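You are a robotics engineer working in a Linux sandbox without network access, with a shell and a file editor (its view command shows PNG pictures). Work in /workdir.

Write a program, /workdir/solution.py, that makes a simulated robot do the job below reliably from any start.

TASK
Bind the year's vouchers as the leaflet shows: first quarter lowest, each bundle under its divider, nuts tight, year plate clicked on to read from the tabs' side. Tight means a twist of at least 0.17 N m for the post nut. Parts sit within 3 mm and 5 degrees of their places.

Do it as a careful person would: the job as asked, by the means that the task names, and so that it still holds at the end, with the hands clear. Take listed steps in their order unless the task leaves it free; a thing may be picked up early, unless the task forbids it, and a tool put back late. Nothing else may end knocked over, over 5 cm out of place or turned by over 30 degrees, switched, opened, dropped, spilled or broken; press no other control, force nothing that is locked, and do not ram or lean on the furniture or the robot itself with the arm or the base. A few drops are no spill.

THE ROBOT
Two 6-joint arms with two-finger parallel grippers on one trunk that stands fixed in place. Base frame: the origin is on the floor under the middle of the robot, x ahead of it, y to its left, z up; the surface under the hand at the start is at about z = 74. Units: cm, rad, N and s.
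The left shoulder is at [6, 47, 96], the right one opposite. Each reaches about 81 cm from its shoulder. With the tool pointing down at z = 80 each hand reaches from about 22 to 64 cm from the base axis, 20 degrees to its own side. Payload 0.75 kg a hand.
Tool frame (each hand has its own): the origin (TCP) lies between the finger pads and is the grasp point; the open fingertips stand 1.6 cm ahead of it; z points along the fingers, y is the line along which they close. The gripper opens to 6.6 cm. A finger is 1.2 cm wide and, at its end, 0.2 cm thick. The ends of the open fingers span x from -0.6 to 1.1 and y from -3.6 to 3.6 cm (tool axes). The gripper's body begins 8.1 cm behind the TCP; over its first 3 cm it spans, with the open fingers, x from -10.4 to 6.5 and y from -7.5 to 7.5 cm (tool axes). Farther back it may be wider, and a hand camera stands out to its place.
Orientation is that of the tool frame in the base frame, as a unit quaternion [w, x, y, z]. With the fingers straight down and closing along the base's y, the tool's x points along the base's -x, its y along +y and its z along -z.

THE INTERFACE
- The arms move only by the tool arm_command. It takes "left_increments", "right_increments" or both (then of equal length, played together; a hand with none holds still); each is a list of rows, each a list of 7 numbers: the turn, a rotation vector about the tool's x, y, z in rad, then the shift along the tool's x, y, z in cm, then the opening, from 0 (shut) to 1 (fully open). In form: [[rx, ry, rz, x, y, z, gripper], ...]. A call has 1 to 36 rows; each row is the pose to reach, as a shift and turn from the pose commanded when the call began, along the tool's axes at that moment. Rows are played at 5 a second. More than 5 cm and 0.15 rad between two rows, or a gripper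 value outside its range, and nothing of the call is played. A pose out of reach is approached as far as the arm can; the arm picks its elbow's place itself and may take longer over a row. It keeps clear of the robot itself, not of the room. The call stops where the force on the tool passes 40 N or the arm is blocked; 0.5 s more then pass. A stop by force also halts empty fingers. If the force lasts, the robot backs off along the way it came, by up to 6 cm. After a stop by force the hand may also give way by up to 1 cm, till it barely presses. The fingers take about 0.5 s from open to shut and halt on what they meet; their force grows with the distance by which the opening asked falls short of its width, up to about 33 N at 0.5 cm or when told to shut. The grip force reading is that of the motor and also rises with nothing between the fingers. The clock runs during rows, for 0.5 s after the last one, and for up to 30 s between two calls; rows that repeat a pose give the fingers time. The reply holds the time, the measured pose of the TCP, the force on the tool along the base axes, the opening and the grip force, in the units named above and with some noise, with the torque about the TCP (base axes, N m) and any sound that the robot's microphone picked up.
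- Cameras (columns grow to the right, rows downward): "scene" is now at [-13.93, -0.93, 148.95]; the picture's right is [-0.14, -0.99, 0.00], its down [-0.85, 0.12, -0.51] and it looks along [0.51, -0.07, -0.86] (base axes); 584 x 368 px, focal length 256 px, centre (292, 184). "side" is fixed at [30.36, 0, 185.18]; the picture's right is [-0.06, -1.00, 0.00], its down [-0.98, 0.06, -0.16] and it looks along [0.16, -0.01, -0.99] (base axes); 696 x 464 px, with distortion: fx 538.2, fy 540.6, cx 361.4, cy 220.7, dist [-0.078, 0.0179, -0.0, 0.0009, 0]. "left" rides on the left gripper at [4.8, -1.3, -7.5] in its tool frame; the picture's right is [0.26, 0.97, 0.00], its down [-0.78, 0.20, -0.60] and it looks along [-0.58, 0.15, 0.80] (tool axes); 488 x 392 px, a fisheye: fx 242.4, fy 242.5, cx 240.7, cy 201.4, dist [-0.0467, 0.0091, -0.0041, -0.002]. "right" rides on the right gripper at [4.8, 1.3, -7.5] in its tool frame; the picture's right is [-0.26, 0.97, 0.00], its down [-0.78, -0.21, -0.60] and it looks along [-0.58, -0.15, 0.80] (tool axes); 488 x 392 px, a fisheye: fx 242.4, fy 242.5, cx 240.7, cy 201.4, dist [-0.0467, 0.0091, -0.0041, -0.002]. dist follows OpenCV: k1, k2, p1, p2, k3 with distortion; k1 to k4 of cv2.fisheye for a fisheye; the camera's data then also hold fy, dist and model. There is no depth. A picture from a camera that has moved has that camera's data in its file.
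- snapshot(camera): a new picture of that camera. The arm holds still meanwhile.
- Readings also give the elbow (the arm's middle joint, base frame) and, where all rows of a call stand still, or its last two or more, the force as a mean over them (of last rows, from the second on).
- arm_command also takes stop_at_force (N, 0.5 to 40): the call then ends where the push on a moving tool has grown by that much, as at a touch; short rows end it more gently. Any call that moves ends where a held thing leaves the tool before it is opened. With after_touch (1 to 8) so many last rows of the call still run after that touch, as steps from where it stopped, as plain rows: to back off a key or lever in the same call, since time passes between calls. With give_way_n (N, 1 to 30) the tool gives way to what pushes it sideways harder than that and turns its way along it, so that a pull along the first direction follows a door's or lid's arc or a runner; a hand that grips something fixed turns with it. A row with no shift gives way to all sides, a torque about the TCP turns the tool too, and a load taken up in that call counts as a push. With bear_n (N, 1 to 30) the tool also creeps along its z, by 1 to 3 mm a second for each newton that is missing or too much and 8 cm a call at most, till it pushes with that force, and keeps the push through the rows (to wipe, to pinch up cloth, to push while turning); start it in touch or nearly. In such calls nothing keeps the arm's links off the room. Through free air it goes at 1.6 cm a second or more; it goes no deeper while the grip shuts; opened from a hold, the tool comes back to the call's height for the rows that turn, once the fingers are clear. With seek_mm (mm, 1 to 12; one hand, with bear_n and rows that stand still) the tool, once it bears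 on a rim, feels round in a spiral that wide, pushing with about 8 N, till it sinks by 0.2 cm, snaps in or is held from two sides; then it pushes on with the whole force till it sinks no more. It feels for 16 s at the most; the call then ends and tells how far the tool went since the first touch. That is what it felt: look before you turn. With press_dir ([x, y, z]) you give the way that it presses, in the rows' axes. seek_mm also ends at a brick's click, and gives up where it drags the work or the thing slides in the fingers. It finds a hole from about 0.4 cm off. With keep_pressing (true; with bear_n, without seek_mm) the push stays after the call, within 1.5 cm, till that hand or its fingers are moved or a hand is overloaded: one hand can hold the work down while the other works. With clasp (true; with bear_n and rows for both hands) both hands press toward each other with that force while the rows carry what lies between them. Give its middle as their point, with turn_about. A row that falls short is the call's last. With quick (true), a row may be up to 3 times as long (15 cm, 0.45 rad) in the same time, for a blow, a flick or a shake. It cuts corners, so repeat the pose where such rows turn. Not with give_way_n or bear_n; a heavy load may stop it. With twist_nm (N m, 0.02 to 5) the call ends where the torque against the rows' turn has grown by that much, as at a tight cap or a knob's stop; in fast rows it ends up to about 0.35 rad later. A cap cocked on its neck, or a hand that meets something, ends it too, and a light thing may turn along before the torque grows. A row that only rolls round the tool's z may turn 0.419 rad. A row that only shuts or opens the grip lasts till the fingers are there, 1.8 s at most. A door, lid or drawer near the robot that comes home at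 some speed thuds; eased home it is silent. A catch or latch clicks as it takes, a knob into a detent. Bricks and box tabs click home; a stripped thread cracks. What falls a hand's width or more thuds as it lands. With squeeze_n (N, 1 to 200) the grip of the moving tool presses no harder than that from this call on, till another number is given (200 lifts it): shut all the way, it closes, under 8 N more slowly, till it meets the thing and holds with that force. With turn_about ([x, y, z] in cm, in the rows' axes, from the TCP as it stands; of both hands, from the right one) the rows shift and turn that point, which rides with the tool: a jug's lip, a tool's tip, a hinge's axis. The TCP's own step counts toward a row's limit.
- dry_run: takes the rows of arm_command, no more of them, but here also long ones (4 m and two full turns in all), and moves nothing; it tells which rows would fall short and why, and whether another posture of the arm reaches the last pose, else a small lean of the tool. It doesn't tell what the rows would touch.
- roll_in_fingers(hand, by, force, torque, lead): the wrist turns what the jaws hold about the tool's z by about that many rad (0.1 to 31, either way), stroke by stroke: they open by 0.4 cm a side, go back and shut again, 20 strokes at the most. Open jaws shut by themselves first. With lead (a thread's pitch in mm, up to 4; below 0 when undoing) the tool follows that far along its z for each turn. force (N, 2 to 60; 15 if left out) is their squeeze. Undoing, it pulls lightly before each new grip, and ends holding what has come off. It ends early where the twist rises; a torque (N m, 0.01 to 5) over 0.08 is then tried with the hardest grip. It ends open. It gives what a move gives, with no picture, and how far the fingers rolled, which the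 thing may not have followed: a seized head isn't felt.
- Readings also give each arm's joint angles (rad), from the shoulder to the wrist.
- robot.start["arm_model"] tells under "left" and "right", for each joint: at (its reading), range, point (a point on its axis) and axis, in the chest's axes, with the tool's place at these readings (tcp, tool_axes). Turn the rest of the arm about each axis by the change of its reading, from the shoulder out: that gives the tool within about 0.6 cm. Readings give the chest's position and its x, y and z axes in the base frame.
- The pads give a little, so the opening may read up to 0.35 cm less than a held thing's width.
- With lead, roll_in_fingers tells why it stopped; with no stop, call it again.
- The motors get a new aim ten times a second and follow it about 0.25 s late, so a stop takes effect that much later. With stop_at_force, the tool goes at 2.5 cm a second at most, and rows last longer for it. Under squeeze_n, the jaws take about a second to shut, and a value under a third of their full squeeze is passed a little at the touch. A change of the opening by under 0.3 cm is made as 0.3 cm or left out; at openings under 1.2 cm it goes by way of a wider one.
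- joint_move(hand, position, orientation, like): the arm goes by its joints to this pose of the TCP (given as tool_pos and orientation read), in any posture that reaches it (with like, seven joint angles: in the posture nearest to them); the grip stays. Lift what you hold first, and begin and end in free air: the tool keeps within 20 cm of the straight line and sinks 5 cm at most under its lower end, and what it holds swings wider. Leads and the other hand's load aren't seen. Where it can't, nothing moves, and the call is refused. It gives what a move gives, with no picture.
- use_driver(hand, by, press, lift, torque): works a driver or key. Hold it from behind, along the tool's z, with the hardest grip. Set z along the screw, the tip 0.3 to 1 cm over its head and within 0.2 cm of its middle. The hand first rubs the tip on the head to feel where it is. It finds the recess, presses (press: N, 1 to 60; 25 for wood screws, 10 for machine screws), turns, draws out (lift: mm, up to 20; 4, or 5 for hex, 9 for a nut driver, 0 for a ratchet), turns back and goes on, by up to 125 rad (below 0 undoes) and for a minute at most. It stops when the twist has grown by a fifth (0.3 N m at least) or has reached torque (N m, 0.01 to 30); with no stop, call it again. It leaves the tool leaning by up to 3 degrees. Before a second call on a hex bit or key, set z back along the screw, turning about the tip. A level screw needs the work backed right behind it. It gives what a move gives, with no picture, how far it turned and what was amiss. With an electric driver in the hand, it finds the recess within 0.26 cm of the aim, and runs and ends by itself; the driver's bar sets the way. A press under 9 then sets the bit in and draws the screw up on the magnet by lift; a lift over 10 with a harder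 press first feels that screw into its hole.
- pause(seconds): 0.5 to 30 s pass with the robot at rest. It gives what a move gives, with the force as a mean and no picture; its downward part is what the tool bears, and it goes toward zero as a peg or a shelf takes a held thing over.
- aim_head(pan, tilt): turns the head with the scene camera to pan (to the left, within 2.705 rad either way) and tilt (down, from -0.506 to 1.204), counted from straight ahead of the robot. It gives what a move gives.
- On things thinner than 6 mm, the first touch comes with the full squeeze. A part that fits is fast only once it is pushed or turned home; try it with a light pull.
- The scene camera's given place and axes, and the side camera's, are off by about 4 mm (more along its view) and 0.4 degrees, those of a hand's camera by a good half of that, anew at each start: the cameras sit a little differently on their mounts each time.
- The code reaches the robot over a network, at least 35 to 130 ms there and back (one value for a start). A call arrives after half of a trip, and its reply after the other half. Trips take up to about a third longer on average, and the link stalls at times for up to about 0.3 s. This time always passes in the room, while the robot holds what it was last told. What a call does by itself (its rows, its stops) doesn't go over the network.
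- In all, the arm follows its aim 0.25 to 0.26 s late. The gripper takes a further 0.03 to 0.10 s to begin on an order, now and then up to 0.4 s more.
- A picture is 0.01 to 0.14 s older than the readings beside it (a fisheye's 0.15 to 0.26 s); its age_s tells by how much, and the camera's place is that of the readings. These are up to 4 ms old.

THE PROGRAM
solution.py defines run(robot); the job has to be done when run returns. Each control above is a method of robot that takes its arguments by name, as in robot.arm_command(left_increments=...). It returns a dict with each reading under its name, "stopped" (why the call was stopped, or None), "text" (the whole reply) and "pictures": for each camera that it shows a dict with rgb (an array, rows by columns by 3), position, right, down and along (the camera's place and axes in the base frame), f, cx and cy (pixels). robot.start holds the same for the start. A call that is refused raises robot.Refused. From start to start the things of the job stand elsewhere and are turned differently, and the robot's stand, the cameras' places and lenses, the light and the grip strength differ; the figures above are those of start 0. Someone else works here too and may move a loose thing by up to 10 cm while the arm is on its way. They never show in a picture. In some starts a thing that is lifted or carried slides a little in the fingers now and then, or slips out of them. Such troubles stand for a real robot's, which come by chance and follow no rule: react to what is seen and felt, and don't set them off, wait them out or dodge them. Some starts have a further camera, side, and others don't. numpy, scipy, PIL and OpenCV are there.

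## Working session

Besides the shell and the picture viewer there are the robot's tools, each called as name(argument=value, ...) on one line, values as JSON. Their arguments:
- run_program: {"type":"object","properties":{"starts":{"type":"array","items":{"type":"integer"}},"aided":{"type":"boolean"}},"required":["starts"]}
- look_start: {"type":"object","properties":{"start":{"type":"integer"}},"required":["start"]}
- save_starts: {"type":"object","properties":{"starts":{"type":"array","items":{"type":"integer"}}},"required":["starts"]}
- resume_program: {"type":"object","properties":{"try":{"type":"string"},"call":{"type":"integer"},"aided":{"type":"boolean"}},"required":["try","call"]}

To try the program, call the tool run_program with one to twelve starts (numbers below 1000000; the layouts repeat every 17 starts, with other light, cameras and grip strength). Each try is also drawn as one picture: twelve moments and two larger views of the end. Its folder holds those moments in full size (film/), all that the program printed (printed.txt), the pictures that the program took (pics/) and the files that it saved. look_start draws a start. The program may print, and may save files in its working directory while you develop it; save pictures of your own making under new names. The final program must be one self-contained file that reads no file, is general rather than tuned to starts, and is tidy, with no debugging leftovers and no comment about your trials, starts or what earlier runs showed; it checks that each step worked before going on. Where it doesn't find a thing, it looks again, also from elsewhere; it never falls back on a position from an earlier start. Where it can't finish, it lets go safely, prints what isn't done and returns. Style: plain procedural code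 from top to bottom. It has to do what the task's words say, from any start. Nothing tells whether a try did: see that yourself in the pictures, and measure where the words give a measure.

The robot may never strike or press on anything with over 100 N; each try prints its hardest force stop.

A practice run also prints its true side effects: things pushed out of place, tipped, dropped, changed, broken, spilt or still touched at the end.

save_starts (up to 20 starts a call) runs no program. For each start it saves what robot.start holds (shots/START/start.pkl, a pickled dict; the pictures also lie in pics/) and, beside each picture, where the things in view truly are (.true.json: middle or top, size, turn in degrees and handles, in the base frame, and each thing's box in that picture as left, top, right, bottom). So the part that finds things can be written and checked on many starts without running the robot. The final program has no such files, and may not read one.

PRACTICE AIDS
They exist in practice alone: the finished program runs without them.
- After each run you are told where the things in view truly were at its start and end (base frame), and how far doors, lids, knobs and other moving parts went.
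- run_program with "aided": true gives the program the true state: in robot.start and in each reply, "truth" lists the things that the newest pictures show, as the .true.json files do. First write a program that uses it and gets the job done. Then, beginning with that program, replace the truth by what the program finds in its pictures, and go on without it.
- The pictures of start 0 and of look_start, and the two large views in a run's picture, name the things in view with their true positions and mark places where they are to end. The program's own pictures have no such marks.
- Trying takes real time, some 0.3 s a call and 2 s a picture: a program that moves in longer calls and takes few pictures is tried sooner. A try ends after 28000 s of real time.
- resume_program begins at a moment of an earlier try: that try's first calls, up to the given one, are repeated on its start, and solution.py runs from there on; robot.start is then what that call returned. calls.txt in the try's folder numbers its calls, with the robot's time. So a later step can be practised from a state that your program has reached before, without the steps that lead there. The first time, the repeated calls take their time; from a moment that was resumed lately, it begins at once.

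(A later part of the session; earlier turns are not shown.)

run_program(starts=[42,50,53,44], aided=true)

```text
start 42: the program ran to its end; ended at 117 s after 53 calls; force stops 0; side effects: ledger nut is still touched; picture: runs/033_start42/film.png
truly, at the start (base frame, cm): binder back middle [33.0, 8.8, 78.1], turned 22.0 degrees; red voucher bundle middle [37.8, -35.3, 74.5], turned 57.0 degrees; first quarter divider middle [40.5, 35.0, 75.3], turned -166.0 degrees; yellow voucher bundle middle [60.3, 4.0, 74.7], turned 33.0 degrees; second quarter divider middle [64.6, 19.4, 75.3], turned 172.0 degrees; green voucher bundle middle [57.2, -16.0, 74.5], turned 12.0 degrees; third quarter divider middle [42.9, 25.1, 75.3], turned -166.0 degrees; blue voucher bundle middle [39.5, -1.5, 74.6], turned -180.0 degrees; fourth quarter divider middle [38.1, 44.9, 75.3], turned -166.0 degrees; binder cover middle [65.9, 28.7, 75.6], turned 172.0 degrees; clamp bar middle [66.8, 35.9, 75.4], turned 172.0 degrees; post nut middle [38.1, -10.4, 74.6], turned -142.0 degrees; post nut middle [49.9, -26.6, 74.6], turned 106.0 degrees; year plate middle [53.9, -38.0, 74.4], turned 113.0 degrees; long card rest middle [40.6, 34.5, 74.6], turned -76.0 degrees; short card rest middle [65.5, 25.8, 74.6], turned -98.0 degrees
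truly, at the end (base frame, cm): binder back middle [33.0, 8.8, 78.1], turned 22.0 degrees; red voucher bundle middle [37.8, -35.3, 74.5], turned 57.0 degrees; first quarter divider middle [40.5, 35.0, 75.3], turned -166.0 degrees; yellow voucher bundle middle [60.3, 4.0, 74.7], turned 33.0 degrees; second quarter divider middle [64.6, 19.4, 75.3], turned 172.0 degrees; green voucher bundle middle [57.2, -16.0, 74.5], turned 12.0 degrees; third quarter divider middle [42.9, 25.1, 75.3], turned -166.0 degrees; blue voucher bundle middle [39.5, -1.5, 74.6], turned -180.0 degrees; fourth quarter divider middle [38.1, 44.9, 75.3], turned -166.0 degrees; binder cover middle [65.9, 28.7, 75.6], turned 172.0 degrees; clamp bar middle [66.8, 35.9, 75.4], turned 172.0 degrees; post nut middle [47.1, -9.4, 87.2], turned -150.0 degrees; post nut middle [49.9, -26.6, 74.6], turned 106.0 degrees; year plate middle [53.9, -38.0, 74.4], turned 113.0 degrees; long card rest middle [40.6, 34.5, 74.6], turned -76.0 degrees; leaflet middle [83.9, 2.0, 87.3], turned -91.0 degrees
k.py", line 54, in _answer
Refused: row 1 steps farther than a row can; nothing moved

start 50: the program ran to its end; ended at 144 s after 63 calls; force stops 1, the hardest at 45 N; side effects: ledger nut is still touched; picture: runs/033_start50/film.png
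truly, at the start (base frame, cm): binder back middle [40.4, -8.9, 78.1], turned 163.0 degrees; red voucher bundle middle [35.3, -43.3, 74.5], turned -86.0 degrees; first quarter divider middle [39.8, 22.4, 75.3], turned 171.0 degrees; yellow voucher bundle middle [49.6, -22.9, 74.7], turned -144.0 degrees; second quarter divider middle [67.4, 18.9, 75.3], turned -176.0 degrees; green voucher bundle middle [65.7, -17.8, 74.5], turned -49.0 degrees; third quarter divider middle [38.2, 12.3, 75.3], turned 171.0 degrees; blue voucher bundle middle [58.3, -2.3, 74.6], turned -178.0 degrees; fourth quarter divider middle [41.5, 32.5, 75.3], turned 171.0 degrees; binder cover middle [66.6, 28.3, 75.6], turned -176.0 degrees; clamp bar middle [66.1, 35.5, 75.4], turned -176.0 degrees; post nut middle [50.1, -45.9, 74.6], turned 61.0 degrees; post nut middle [28.1, -13.7, 74.6], turned 127.0 degrees; year plate middle [54.3, -34.5, 74.4], turned -98.0 degrees; long card rest middle [39.8, 21.8, 74.6], turned -99.0 degrees
truly, at the end (base frame, cm): binder back middle [40.4, -8.9, 78.1], turned 163.0 degrees; red voucher bundle middle [35.3, -43.3, 74.5], turned -86.0 degrees; first quarter divider middle [39.8, 22.4, 75.3], turned 171.0 degrees; yellow voucher bundle middle [49.6, -22.9, 74.7], turned -144.0 degrees; second quarter divider middle [67.4, 18.9, 75.3], turned -176.0 degrees; green voucher bundle middle [65.7, -17.8, 74.5], turned -49.0 degrees; third quarter divider middle [38.2, 12.3, 75.3], turned 171.0 degrees; blue voucher bundle middle [58.3, -2.3, 74.6], turned -178.0 degrees; fourth quarter divider middle [41.5, 32.5, 75.3], turned 171.0 degrees; binder cover middle [66.6, 28.3, 75.6], turned -176.0 degrees; clamp bar middle [66.1, 35.5, 75.4], turned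 -176.0 degrees; post nut middle [43.5, -5.5, 84.7], turned 116.0 degrees; post nut middle [28.1, -13.7, 74.6], turned 127.0 degrees; year plate middle [54.3, -34.5, 74.4], turned -98.0 degrees; long card rest middle [39.8, 21.8, 74.6], turned -99.0 degrees; short card rest middle [66.9, 25.3, 74.6], turned -86.0 degrees
k.py", line 54, in _answer
Refused: row 1 steps farther than a row can; nothing moved

start 53: the program ran to its end; ended at 138 s after 60 calls; force stops 0; side effects: none; picture: runs/033_start53/film.png
truly, at the start (base frame, cm): binder back middle [43.3, 7.8, 78.1], turned 46.0 degrees; red voucher bundle middle [40.1, -32.7, 74.5], turned -159.0 degrees; first quarter divider middle [42.5, 36.2, 75.3], turned 178.0 degrees; yellow voucher bundle middle [44.1, -8.9, 74.7], turned -24.0 degrees; second quarter divider middle [65.0, 24.5, 75.3], turned 179.0 degrees; green voucher bundle middle [60.8, -3.3, 74.5], turned 17.0 degrees; third quarter divider middle [42.2, 26.0, 75.3], turned 178.0 degrees; blue voucher bundle middle [63.4, 8.1, 74.6], turned 169.0 degrees; fourth quarter divider middle [42.8, 46.4, 75.3], turned 178.0 degrees; binder cover middle [65.2, 34.0, 75.6], turned 179.0 degrees; clamp bar middle [65.3, 41.2, 75.4], turned 179.0 degrees; post nut middle [68.3, -21.7, 74.6], turned -167.0 degrees; post nut middle [45.3, -20.8, 74.6], turned 55.0 degrees; year plate middle [60.8, -35.7, 74.4], turned -126.0 degrees; long card rest middle [42.5, 35.6, 74.6], turned -92.0 degrees
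truly, at the end (base frame, cm): binder back middle [43.3, 7.8, 78.1], turned 46.0 degrees; red voucher bundle middle [40.1, -32.7, 74.5], turned -159.0 degrees; first quarter divider middle [42.5, 36.2, 75.3], turned 178.0 degrees; yellow voucher bundle middle [44.1, -8.9, 74.7], turned -24.0 degrees; second quarter divider middle [65.0, 24.5, 75.3], turned 179.0 degrees; green voucher bundle middle [60.8, -3.3, 74.5], turned 17.0 degrees; third quarter divider middle [42.2, 26.0, 75.3], turned 178.0 degrees; blue voucher bundle middle [63.4, 8.1, 74.6], turned 169.0 degrees; fourth quarter divider middle [42.8, 46.4, 75.3], turned 178.0 degrees; binder cover middle [65.2, 34.0, 75.6], turned 179.0 degrees; clamp bar middle [65.3, 41.2, 75.4], turned 179.0 degrees; post nut middle [68.3, -21.7, 74.6], turned -167.0 degrees; post nut middle [53.5, -21.7, 74.6], turned -180.0 degrees; year plate middle [60.8, -35.7, 74.4], turned -126.0 degrees; long card rest middle [42.5, 35.6, 74.6], turned -92.0 degrees; leaflet middle [86.0, 4.5, 87.3], turned -86.0 degrees
k.py", line 54, in _answer
Refused: row 9 steps farther than a row can; nothing moved

start 44: the program ran to its end; ended at 175 s after 81 calls; force stops 0; side effects: ledger nut is still touched; picture: runs/033_start44/film.png
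truly, at the start (base frame, cm): binder back middle [41.8, 14.1, 78.1], turned -15.0 degrees; red voucher bundle middle [28.5, -15.8, 74.5], turned 30.0 degrees; first quarter divider middle [37.8, 37.2, 75.3], turned 172.0 degrees; yellow voucher bundle middle [56.3, 27.8, 74.7], turned -177.0 degrees; second quarter divider middle [71.2, 40.0, 75.3], turned -148.0 degrees; green voucher bundle middle [60.5, -3.2, 74.5], turned -153.0 degrees; third quarter divider middle [36.4, 27.1, 75.3], turned 172.0 degrees; blue voucher bundle middle [58.5, 12.2, 74.6], turned 49.0 degrees; fourth quarter divider middle [39.3, 47.3, 75.3], turned 172.0 degrees; binder cover middle [66.1, 48.0, 75.6], turned -148.0 degrees; clamp bar middle [62.3, 54.1, 75.4], turned -148.0 degrees; post nut middle [43.0, -5.9, 74.6], turned -67.0 degrees; post nut middle [50.3, -20.1, 74.6], turned -20.0 degrees; year plate middle [44.6, -0.3, 74.4], turned -25.0 degrees; long card rest middle [37.8, 36.7, 74.6], turned -98.0 degrees; short card rest middle [67.7, 45.4, 74.6], turned -58.0 degrees
truly, at the end (base frame, cm): binder back middle [41.8, 14.1, 78.1], turned -15.0 degrees; red voucher bundle middle [28.5, -15.8, 74.5], turned 30.0 degrees; first quarter divider middle [37.8, 37.2, 75.3], turned 172.0 degrees; yellow voucher bundle middle [56.3, 27.8, 74.7], turned -177.0 degrees; second quarter divider middle [71.2, 40.0, 75.3], turned -148.0 degrees; green voucher bundle middle [60.5, -3.2, 74.5], turned -153.0 degrees; third quarter divider middle [36.4, 27.1, 75.3], turned 172.0 degrees; blue voucher bundle middle [58.5, 12.2, 74.6], turned 49.0 degrees; fourth quarter divider middle [39.3, 47.3, 75.3], turned 172.0 degrees; binder cover middle [66.1, 48.0, 75.6], turned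 -148.0 degrees; clamp bar middle [62.3, 54.1, 75.4], turned -148.0 degrees; post nut middle [43.0, -5.9, 74.6], turned -67.0 degrees; post nut middle [52.6, -19.0, 87.1], turned -22.0 degrees; year plate middle [44.6, -0.3, 74.4], turned -25.0 degrees; long card rest middle [37.8, 36.7, 74.6], turned -98.0 degrees; leaflet middle [79.7, 6.4, 87.3], turned -89.0 degrees
k.py", line 54, in _answer
Refused: row 5 steps farther than a row can; nothing moved
```

```bash
cd /workdir && ls && ls runs | tail -8 && wc -l src/*.py && for d in runs/033_*; do echo == $d; tail -8 $d/notes.txt | cut -c1-220; done
```

```text
build.py
dev
lay.py
pics
runs
shots
solution.py
src
start0
032_start27
032_start28
032_start29
032_start33
033_start42
033_start44
033_start50
033_start53
   159 src/10_head.py
   238 src/20_arm.py
   533 src/30_see.py
    94 src/35_small.py
   206 src/40_survey.py
   250 src/50_plan.py
   195 src/60_handle.py
   179 src/70_mount.py
   184 src/75_finish.py
   104 src/80_run.py
  2142 total
== runs/033_start42
           ~~~~~~~~~~~~^^
Refused: row 1 steps farther than a row can; nothing moved

[52] END t=117 cpu=14
== runs/033_start44
           ~~~~~~~~~~~~^^
Refused: row 5 steps farther than a row can; nothing moved

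[80] END t=149 cpu=12
== runs/033_start50
           ~~~~~~~~~~~~^^
Refused: row 1 steps farther than a row can; nothing moved

[62] END t=145 cpu=15
== runs/033_start53
           ~~~~~~~~~~~~^^
Refused: row 9 steps farther than a row can; nothing moved

[59] END t=136 cpu=15
```

```bash
cd /workdir && cat src/10_head.py src/20_arm.py
```

```text
"""Binds the year's vouchers: stacks the parts on the binder's posts, tightens the nuts, clicks the plate on.

Poses are 4x4 matrices, in cm. A part's frame lies in the middle of its top face, with x along it and y
toward its holes. A hand's frame lies between its fingertips, with the tool's axes.
"""
from functools import lru_cache

import cv2
import numpy as np
from numpy.linalg import inv, norm
from scipy.ndimage import gaussian_filter1d
from scipy.spatial.transform import Rotation

HANDS = ("left", "right")
SIDE = {"left": 1, "right": -1}

# The arms: link lengths, the bend built into the upper arm, and the fingertips in the tool frame.
UPPER_ARM, FOREARM, WRIST_TO_TCP, ARM_BEND = 30.59, 30.0, 19.97, 0.1957
SHOULDER = {hand: np.array([6.0, 47.0 * SIDE[hand], 96.0]) for hand in HANDS}
REACH, SHOULDER_LIMIT = 59.95, 1.205
BACK_OFF = np.array([0.01, -0.024, -0.022, 0.0, 0.046, 0.02])
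GIVE = 0.03     # how far an arm bends unread, for each newton that it presses
FULL_OPENING = 6.6
TIP_AHEAD, TIP_NEAR, TIP_FAR = 1.6, 0.88, -0.09

# The work: heights of the table and the card rests, and each part's length, width and thickness.
TABLE, REST = 74.0, 75.2
CLEAR, LOW = 86.0, 80.0     # heights of the fingertips: over everything, and over all but the binder
STAND_EDGE, STAND_TOP, LEAFLET_WIDTH = 18.5, 79.5, 45.0
COLOURS = ("red", "yellow", "green", "blue")
SIZE = {"back": (14.6, 6.0, 0.4), "cover": (14.6, 5.8, 0.4), "bar": (11.0, 1.6, 0.5),
        "first nut": (2.5, 2.5, 1.3), "second nut": (2.5, 2.5, 1.3), "plate": (4.4, 2.0, 0.9),
        "red bundle": (14.0, 5.7, 1.1), "yellow bundle": (14.0, 5.7, 1.4),
        "green bundle": (14.0, 5.7, 1.0), "blue bundle": (14.0, 5.7, 1.3),
        **{colour + " divider": (14.0, 5.7, 0.2) for colour in COLOURS}}
LAYERS = [colour + kind for colour in COLOURS for kind in (" bundle", " divider")] + ["cover", "bar"]
NUTS = ("first nut", "second nut")
TAB_X = {"red": -5.1, "yellow": -1.7, "green": 1.7, "blue": 5.1}
POSTS = ((-3.5, 1.8), (3.5, 1.8))
POST_HEIGHT, POST_RADIUS, TIP_RADIUS, HOLE_RADIUS = 7.8, 0.29, 0.2, 0.375
DBG = []
STUD, STUD_Y, STUD_HEIGHT = (0.95, 0.31), -1.3, 0.5
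TIGHT = 0.17

# The strokes of the year's digits on the plate, and where each digit stands.
DIGITS = {"2": [(-0.29, 0.3), (-0.2, 0.43), (0, 0.49), (0.2, 0.43), (0.27, 0.27), (0.2, 0.08), (-0.2, -0.27), (-0.29, -0.48), (0.3, -0.48)],
          "0": [(0.29 * np.cos(a), 0.5 * np.sin(a) * (1 + 0.2 * np.cos(a) ** 2)) for a in np.linspace(0, 2 * np.pi, 17)],
          "6": [(0.25, 0.37), (0.05, 0.49), (-0.17, 0.42), (-0.28, 0.15), (-0.28, -0.2), (-0.18, -0.44), (0.02, -0.5), (0.22, -0.42),
                (0.3, -0.2), (0.22, 0.02), (0.03, 0.08), (-0.24, -0.04)]}
YEAR = (("2", -1.42), ("0", -0.5), ("2", 0.39), ("6", 1.3))

# Colours as log brightness, log red/green and log blue/green, less those of the table.
PALETTE = {"table": (0, 0, 0), "shade": (-0.5, 0.02, -0.03), "wood": (-0.25, 0.25, -0.22),
           "white": (0.25, -0.07, 0.14), "black": (-0.85, -0.07, 0.18),
           "maroon": (-0.84, 0.45, 0.08), "red": (-0.44, 0.83, 0.12), "yellow": (-0.1, 0.04, -0.87),
           "green": (-0.44, -0.6, -0.21), "blue": (-0.35, -0.39, 0.67)}
SHADES = list(PALETTE) + ["dark", "finger", "metal", "grey", "reddish"]

# How far a fit may stray from its guess: for a part that lies level at a known height or at any height,
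# for one too narrow to show its roll, and for any other.
LEVEL = (0.002, 0.002, 2, 10, 10, 0.03)
FLOATING = (0.002, 0.002, 2, 10, 10, 1)
NARROW = (0.01, 0.2, 0.2, 2, 1, 1)
LOOSE = (0.2, 0.2, 2, 10, 10, 2)

# Where each hand looks from at first: distance and bearing from the shoulder, height, twist and lean.
LOOKOUTS = ((30, 0.0, 93, 0.0, 0.0), (50, -0.15, 92, 0.3, 0.15), (55, 0.3, 90, -0.2, 0.25), (34, 0.45, 92, 0.4, 0.0),
            (53, 0.68, 92, 0.2, 0.1), (53, 1.1, 91, -0.7, 0.0), (37, 1.0, 93, -0.2, -0.1))

ROBOT = None
ARM = {}        # per hand: calibration, commanded pose, latest reading
PLACE = {}      # per part: where it was last seen
RESTS = []      # where cards lay on their rests
LEAFLET = []    # the middle of the leaflet's foot, and how much of the margin round it may be used
STACK = []      # the parts that are on the binder
STRAYS = set()  # the parts that may have fallen, and so may lie any way
FLIPPED = set() # the parts that lie upside down; their frames are then on their undersides
FAILED = []     # the hands and poses with which a part could not be taken
TWISTS = {}     # per nut: the twist that it was seen to take
HEARD = []      # the sounds so far
MARKS = []      # resting parts that serve to calibrate the arms, each with its sightings


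class Trouble(Exception):
    """A step that did not work."""


# ---------------------------------------------------------------- geometry

def frame(rotation=np.eye(3), position=(0, 0, 0)):
    pose = np.eye(4)
    pose[:3, :3], pose[:3, 3] = rotation, position
    return pose


def turn(axis, angle):
    c, s = np.cos(angle), np.sin(angle)
    i, j = (axis + 1) % 3, (axis + 2) % 3
    rotation = np.eye(3)
    rotation[i, i], rotation[i, j], rotation[j, i], rotation[j, j] = c, -s, s, c
    return rotation


def flat(x=0.0, y=0.0, z=0.0, yaw=0.0):
    return frame(turn(2, yaw), (x, y, z))


def from_vector(vector):
    return frame(Rotation.from_rotvec(vector[:3]).as_matrix(), vector[3:])


def to_vector(pose):
    return np.r_[Rotation.from_matrix(pose[:3, :3]).as_rotvec(), pose[:3, 3]]


def apply(pose, points):
    return np.asarray(points, float) @ pose[:3, :3].T + pose[:3, 3]


def yaw_of(pose):
    return np.arctan2(pose[1, 0] - pose[0, 1], pose[0, 0] + pose[1, 1])


def tilt_of(pose):
    return np.arccos(np.clip(pose[2, 2], -1, 1))


def levelled(pose, z=None):
    return flat(pose[0, 3], pose[1, 3], pose[2, 3] if z is None else z, yaw_of(pose))


def raised(pose, height):
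    return flat(z=height) @ pose


def at_height(pose, z):
    return raised(pose, z - pose[2, 3])


def apart(a, b):
    """The distance and the angle between two poses."""
    step = to_vector(inv(a) @ b)
    return norm(step[3:]), norm(step[:3])


def wrapped(angle):
    return (angle + np.pi) % (2 * np.pi) - np.pi


def pointing_down(yaw=0.0, lean=0.0, roll=0.0):
    """A hand that points down with its camera behind it, and leans forward about its closing line."""
    return frame(turn(2, yaw) @ turn(0, roll) @ turn(1, -lean) @ np.diag([-1.0, 1.0, -1.0]))


MIRROR = np.diag([1.0, -1.0, 1.0, 1.0])
TCP_TO_TIP = flat(z=TIP_AHEAD)
CAMERA_MOUNT = {"left": from_vector([-0.5437, -0.4186, 1.2633, 4.77, -1.265, -7.5 - TIP_AHEAD]),
                "right": from_vector([-0.4483, -0.5822, 1.7584, 4.77, 1.265, -7.5 - TIP_AHEAD])}


# ---------------------------------------------------------------- kinematics

def chain(hand, joints):
    """The fingertips' pose, and a point on each joint's axis with that axis."""
    waist = turn(2, joints[0])
    fore = waist @ turn(1, joints[1] + joints[2])
    rolled = fore @ turn(2, joints[3])
    tool = rolled @ turn(1, joints[4]) @ turn(2, joints[5])
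    elbow = SHOULDER[hand] + UPPER_ARM * (waist @ turn(1, joints[1] + ARM_BEND))[:, 2]
    wrist = elbow + FOREARM * fore[:, 2]
    pivots = np.array([SHOULDER[hand], SHOULDER[hand], elbow, wrist, wrist, wrist])
    axes = np.array([waist[:, 2], waist[:, 1], waist[:, 1], fore[:, 2], rolled[:, 1], tool[:, 2]])
    return frame(tool, wrist + (WRIST_TO_TCP + TIP_AHEAD) * tool[:, 2]), pivots, axes


def wrist_of(hand, pose):
    return pose[:3, 3] - (WRIST_TO_TCP + TIP_AHEAD) * pose[:3, 2] - SHOULDER[hand]


def solve_joints(hand, pose):
    wrist = wrist_of(hand, pose)
    waist = np.arctan2(wrist[1], wrist[0])
    bend = np.arccos(np.clip((wrist @ wrist - UPPER_ARM ** 2 - FOREARM ** 2) / (2 * UPPER_ARM * FOREARM), -1, 1))
    upper = np.arctan2(norm(wrist[:2]), wrist[2]) - np.arctan2(FOREARM * np.sin(bend), UPPER_ARM + FOREARM * np.cos(bend))
    rest = (turn(2, waist) @ turn(1, upper + bend)).T @ pose[:3, :3]
    return np.array([waist, upper - ARM_BEND, bend + ARM_BEND, np.arctan2(rest[1, 2], rest[0, 2]),
                     np.arccos(np.clip(rest[2, 2], -1, 1)), np.arctan2(rest[2, 1], -rest[2, 0])])


def base_error(hand):
    shoulder = frame(position=SHOULDER[hand])
    return shoulder @ from_vector(ARM[hand]["errors"][6:]) @ inv(shoulder)


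def true_pose(hand, joints=None):
    """Where the fingertips truly are when the joints read so."""
    joints = ARM[hand]["joints"] if joints is None else joints
    return base_error(hand) @ chain(hand, joints + ARM[hand]["errors"][:6])[0]


def joints_for(hand, pose):
    """What the joints read when the fingertips truly are at this pose."""
    joints = solve_joints(hand, inv(base_error(hand)) @ pose) - ARM[hand]["errors"][:6]
    joints[5] = wrapped(joints[5])
    return joints


def overreach(hand, pose):
    """How far the wrist would be beyond what the arm's length and the shoulder's range allow."""
    wrist = wrist_of(hand, inv(base_error(hand)) @ pose)
    radius = np.sqrt(max(REACH ** 2 - wrist[2] ** 2, 0))
    if -20 < wrist[2] < 5:
        upper = SHOULDER_LIMIT + ARM_BEND + ARM[hand]["errors"][1]
        radius = min(radius, UPPER_ARM * np.sin(upper) + np.sqrt(FOREARM ** 2 - (UPPER_ARM * np.cos(upper) - wrist[2]) ** 2))
    return norm(wrist[:2]) - radius


def reachable(hand, pose, spare=0.0):
    if overreach(hand, pose) > -spare:
        return False
    joints = joints_for(hand, pose)
    return joints[2] < 2.75 and abs(joints[3]) < 1.5 and 0.33 < joints[4] < 2.0 and abs(joints[5]) < 2.95 - 0.15 * spare


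def within_reach(hand, pose):
    """The pose, drawn in toward the shoulder as far as it has to be."""
    outward = wrist_of(hand, pose)[:2]
    return flat(*(-max(overreach(hand, pose), 0) * outward / norm(outward))) @ pose


# ---------------------------------------------------------------- motion

def take_readings(reply):
    """Notes each arm's joints, refined by the tool's pose, which is read more finely."""
    for hand in HANDS:
        w, x, y, z = reply[hand + "_orientation"]
        joints = np.delete(reply[hand + "_joint angles"], 2) * np.where([1, 0, 0, 1, 0, 1], -SIDE[hand], 1)
        tips, pivots, axes = chain(hand, joints)
        tool = tips @ inv(TCP_TO_TIP)
        miss = np.r_[(Rotation.from_quat([x, y, z, w]) * Rotation.from_matrix(tool[:3, :3].T)).as_rotvec(),
                     (reply[hand + "_tool_pos"] - tool[:3, 3]) / 6, np.zeros(6)]
        slopes = np.vstack([axes.T, np.cross(axes, tool[:3, 3] - pivots).T / 6, np.eye(6)])
        ARM[hand].update(joints=joints + np.linalg.lstsq(slopes, miss, rcond=None)[0], gap=reply[hand + "_finger_gap"],
                         force=np.array(reply[hand + "_force"]))
    HEARD.extend([str(reply["heard"])] if reply.get("heard") else [])
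    return reply


def lose_aim(hand):
    """Notes that the robot has changed the commanded pose by itself."""
    ARM[hand].update(aim=ARM[hand]["joints"].copy(), aim_known=False)


def regain_aim(hand):
    """Makes the commanded pose known again by naming it outright. The hand must be in free air."""
    arm = ARM[hand]
    tool = chain(hand, arm["joints"])[0] @ inv(TCP_TO_TIP)
    x, y, z, w = Rotation.from_matrix(tool[:3, :3]).as_quat().tolist()
    arm["aim"] = arm["joints"].copy()
    try:
        take_readings(ROBOT.joint_move(hand=hand, position=tool[:3, 3].tolist(), orientation=[w, x, y, z]))
        arm["aim_known"] = True
    except ROBOT.Refused:
        pass


def play(hand, aims, rest=2, **options):
    """Commands these joint angles one after the other. Returns the last reply."""
    arm = ARM[hand]
    aims = [np.maximum(aim, (-9, -9, ARM_BEND + 0.24, -9, -9, -9)) for aim in list(aims) + [aims[-1]] * rest]
    while aims:
        batch, aims = aims[:36], aims[36:]
        origin = inv(chain(hand, arm["aim"])[0] @ inv(TCP_TO_TIP))
        rows = [[*to_vector(origin @ chain(hand, aim)[0] @ inv(TCP_TO_TIP)).tolist(), arm["opening"]] for aim in batch]
        reply = take_readings(ROBOT.arm_command(**{hand + "_increments": rows}, **options))
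        arm["aim"] = batch[-1].copy()
        if reply["stopped"] or "commanded pose" in reply["text"]:
            lose_aim(hand)
            if reply["stopped"] and not {"seek_mm", "twist_nm"} & set(options):
                raise Trouble(f"the {hand} arm was stopped: {reply['stopped']}")
            break
    return reply


def follow(hand, path, **options):
    """Moves along these true poses, keeping the lead that the command needs over the soft joints."""
    arm = ARM[hand]
    lead = np.clip(arm["aim"] - arm["joints"], -0.05, 0.05)
    return play(hand, [joints_for(hand, within_reach(hand, pose)) + lead for pose in path], **options)


def line(start, goal, step):
    """Poses along the straight way, no farther apart than the step."""
    distance, angle = apart(start, goal)
    count = int(max(distance / step, angle / (0.04 * step))) + 1
    change = to_vector(inv(start) @ goal)
    return [start @ from_vector(change * (i + 1) / count) for i in range(count)]


def glide(hand, goal, stride):
    """Goes straight to the goal, correcting its course after each stride."""
    for pose in line(true_pose(hand), goal, stride):
        follow(hand, line(true_pose(hand), pose, 0.3 * stride))


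def lower(hand, goal, stride=1.5):
    """Glides down to the goal, and on till friction has let the hand come as low or something bears it."""
    glide(hand, goal, stride)
    for _ in range(3):
        if true_pose(hand)[2, 3] > goal[2, 3] + 0.12 and ARM[hand]["force"][2] < 5:
            follow(hand, line(true_pose(hand), goal, 0.2))


def settle(hand, goal, tolerance=0.1):
    """Comes down on a near goal again and again, so that friction acts alike each time, till it is met."""
    arm = ARM[hand]
    follow(hand, line(true_pose(hand), raised(goal, 1.5), 1.5) + [raised(goal, z) for z in (0.9, 0.4, 0.15, 0)])
    for attempt in range(14):
        pose = true_pose(hand)
        swing, shift = to_vector(goal @ inv(pose))[:3], goal[:3, 3] - pose[:3, 3]
        if norm(shift[:2]) + 2 * abs(swing[2]) < tolerance * (1 + attempt / 14) and abs(shift[2]) < 0.1 + tolerance / 2 and norm(swing) < 0.02:
            return
        swing[:2] *= norm(swing[:2]) > 0.012
        gain, aim = 1.0 if attempt < 2 else 0.6, chain(hand, arm["aim"])[0]
        aim = solve_joints(hand, frame(Rotation.from_rotvec(gain * swing).as_matrix() @ aim[:3, :3], aim[:3, 3] + gain * shift))
        play(hand, [aim + share * BACK_OFF for share in (0.6, 1, 1, 0.7, 0.4, 0.2, 0.1, 0)])
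    if apart(true_pose(hand), goal)[0] > 0.2 + 2 * tolerance:
        raise Trouble(f"the {hand} hand does not come to its place")


def safe_height(hand, place):
    """How high the fingertips pass this place. A load stays low, where a fall does no harm, unless the posts are near."""
    if "held" not in ARM[hand]:
        return CLEAR
    return LOW if ARM[hand]["load"] == "back" else np.interp(norm(place[:2] - PLACE["back"][:2, 3]), (17, 25), (CLEAR, LOW))


def aloft(hand, pose):
    return at_height(pose, safe_height(hand, pose[:3, 3]))


def rise(hand):
    """Goes straight up till the hand is clear of the work."""
    for _ in range(3):
        pose = true_pose(hand)
        if pose[2, 3] < aloft(hand, pose)[2, 3] - 0.7:
            follow(hand, line(pose, aloft(hand, pose), 1.0))


def travel(hand, goal):
    """Goes over everything to a goal in free air, swinging round the shoulder and keeping a load level."""
    rise(hand)
    if not ARM[hand]["aim_known"]:
        regain_aim(hand)
    start, goal = true_pose(hand), within_reach(hand, goal)
    change = joints_for(hand, goal) - ARM[hand]["joints"]
    spin = change[0] - change[5]
    spin += wrapped(yaw_of(goal @ inv(start)) - spin)
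    lean = Rotation.from_matrix(start[:3, :3].T @ turn(2, -spin) @ goal[:3, :3]).as_rotvec()
    ends = [wrist_of(hand, pose) for pose in (start, goal)]
    ends = np.array([[norm(wrist[:2]), np.arctan2(wrist[1], wrist[0]), pose[2, 3]] for wrist, pose in zip(ends, (start, goal))])
    length = norm((ends[1] - ends[0]) * [1, 75, 1]) + 22 * norm(lean)
    count = int(max(length / 2.8, (abs(spin) + norm(lean)) / 0.075)) + 3
    path = []
    for share in (1 - np.cos(np.pi * np.arange(1, count + 1) / count)) / 2:
        radius, bearing, z = ends[0] + share * (ends[1] - ends[0])
        rotation = turn(2, share * spin) @ start[:3, :3] @ Rotation.from_rotvec(share * lean).as_matrix()
        place = SHOULDER[hand] + radius * turn(2, bearing)[:, 0] + (WRIST_TO_TCP + TIP_AHEAD) * rotation[:, 2]
        path.append(frame(rotation, (place[0], place[1], max(z, safe_height(hand, place) - 1))))
    follow(hand, path)


def set_grip(hand, gap, squeeze=None):
    """Opens or shuts the fingers. Returns the gap that they come to."""
    ARM[hand]["opening"] = float(np.clip(gap / FULL_OPENING, 0, 1))
    play(hand, [ARM[hand]["aim"]], rest=5 if gap == 0 else 2, **({"squeeze_n": squeeze} if squeeze else {}))
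    return ARM[hand]["gap"]


def park(hand):
    home = flat(30, 47 * SIDE[hand], 94) @ pointing_down()
    if apart(true_pose(hand), home)[0] > 4:
        travel(hand, home)


def wake(robot):
    global ROBOT
    ROBOT = robot
    for record in (PLACE, RESTS, LEAFLET, STACK, STRAYS, FLIPPED, FAILED, TWISTS, HEARD, MARKS):
        record.clear()
    for hand in HANDS:
        ARM[hand] = {"errors": np.zeros(12), "mount": CAMERA_MOUNT[hand], "opening": 1.0, "table colours": [],
                     "lens": robot.start["pictures"][hand]}
    take_readings(robot.start)
    for hand in HANDS:
        lose_aim(hand)
```

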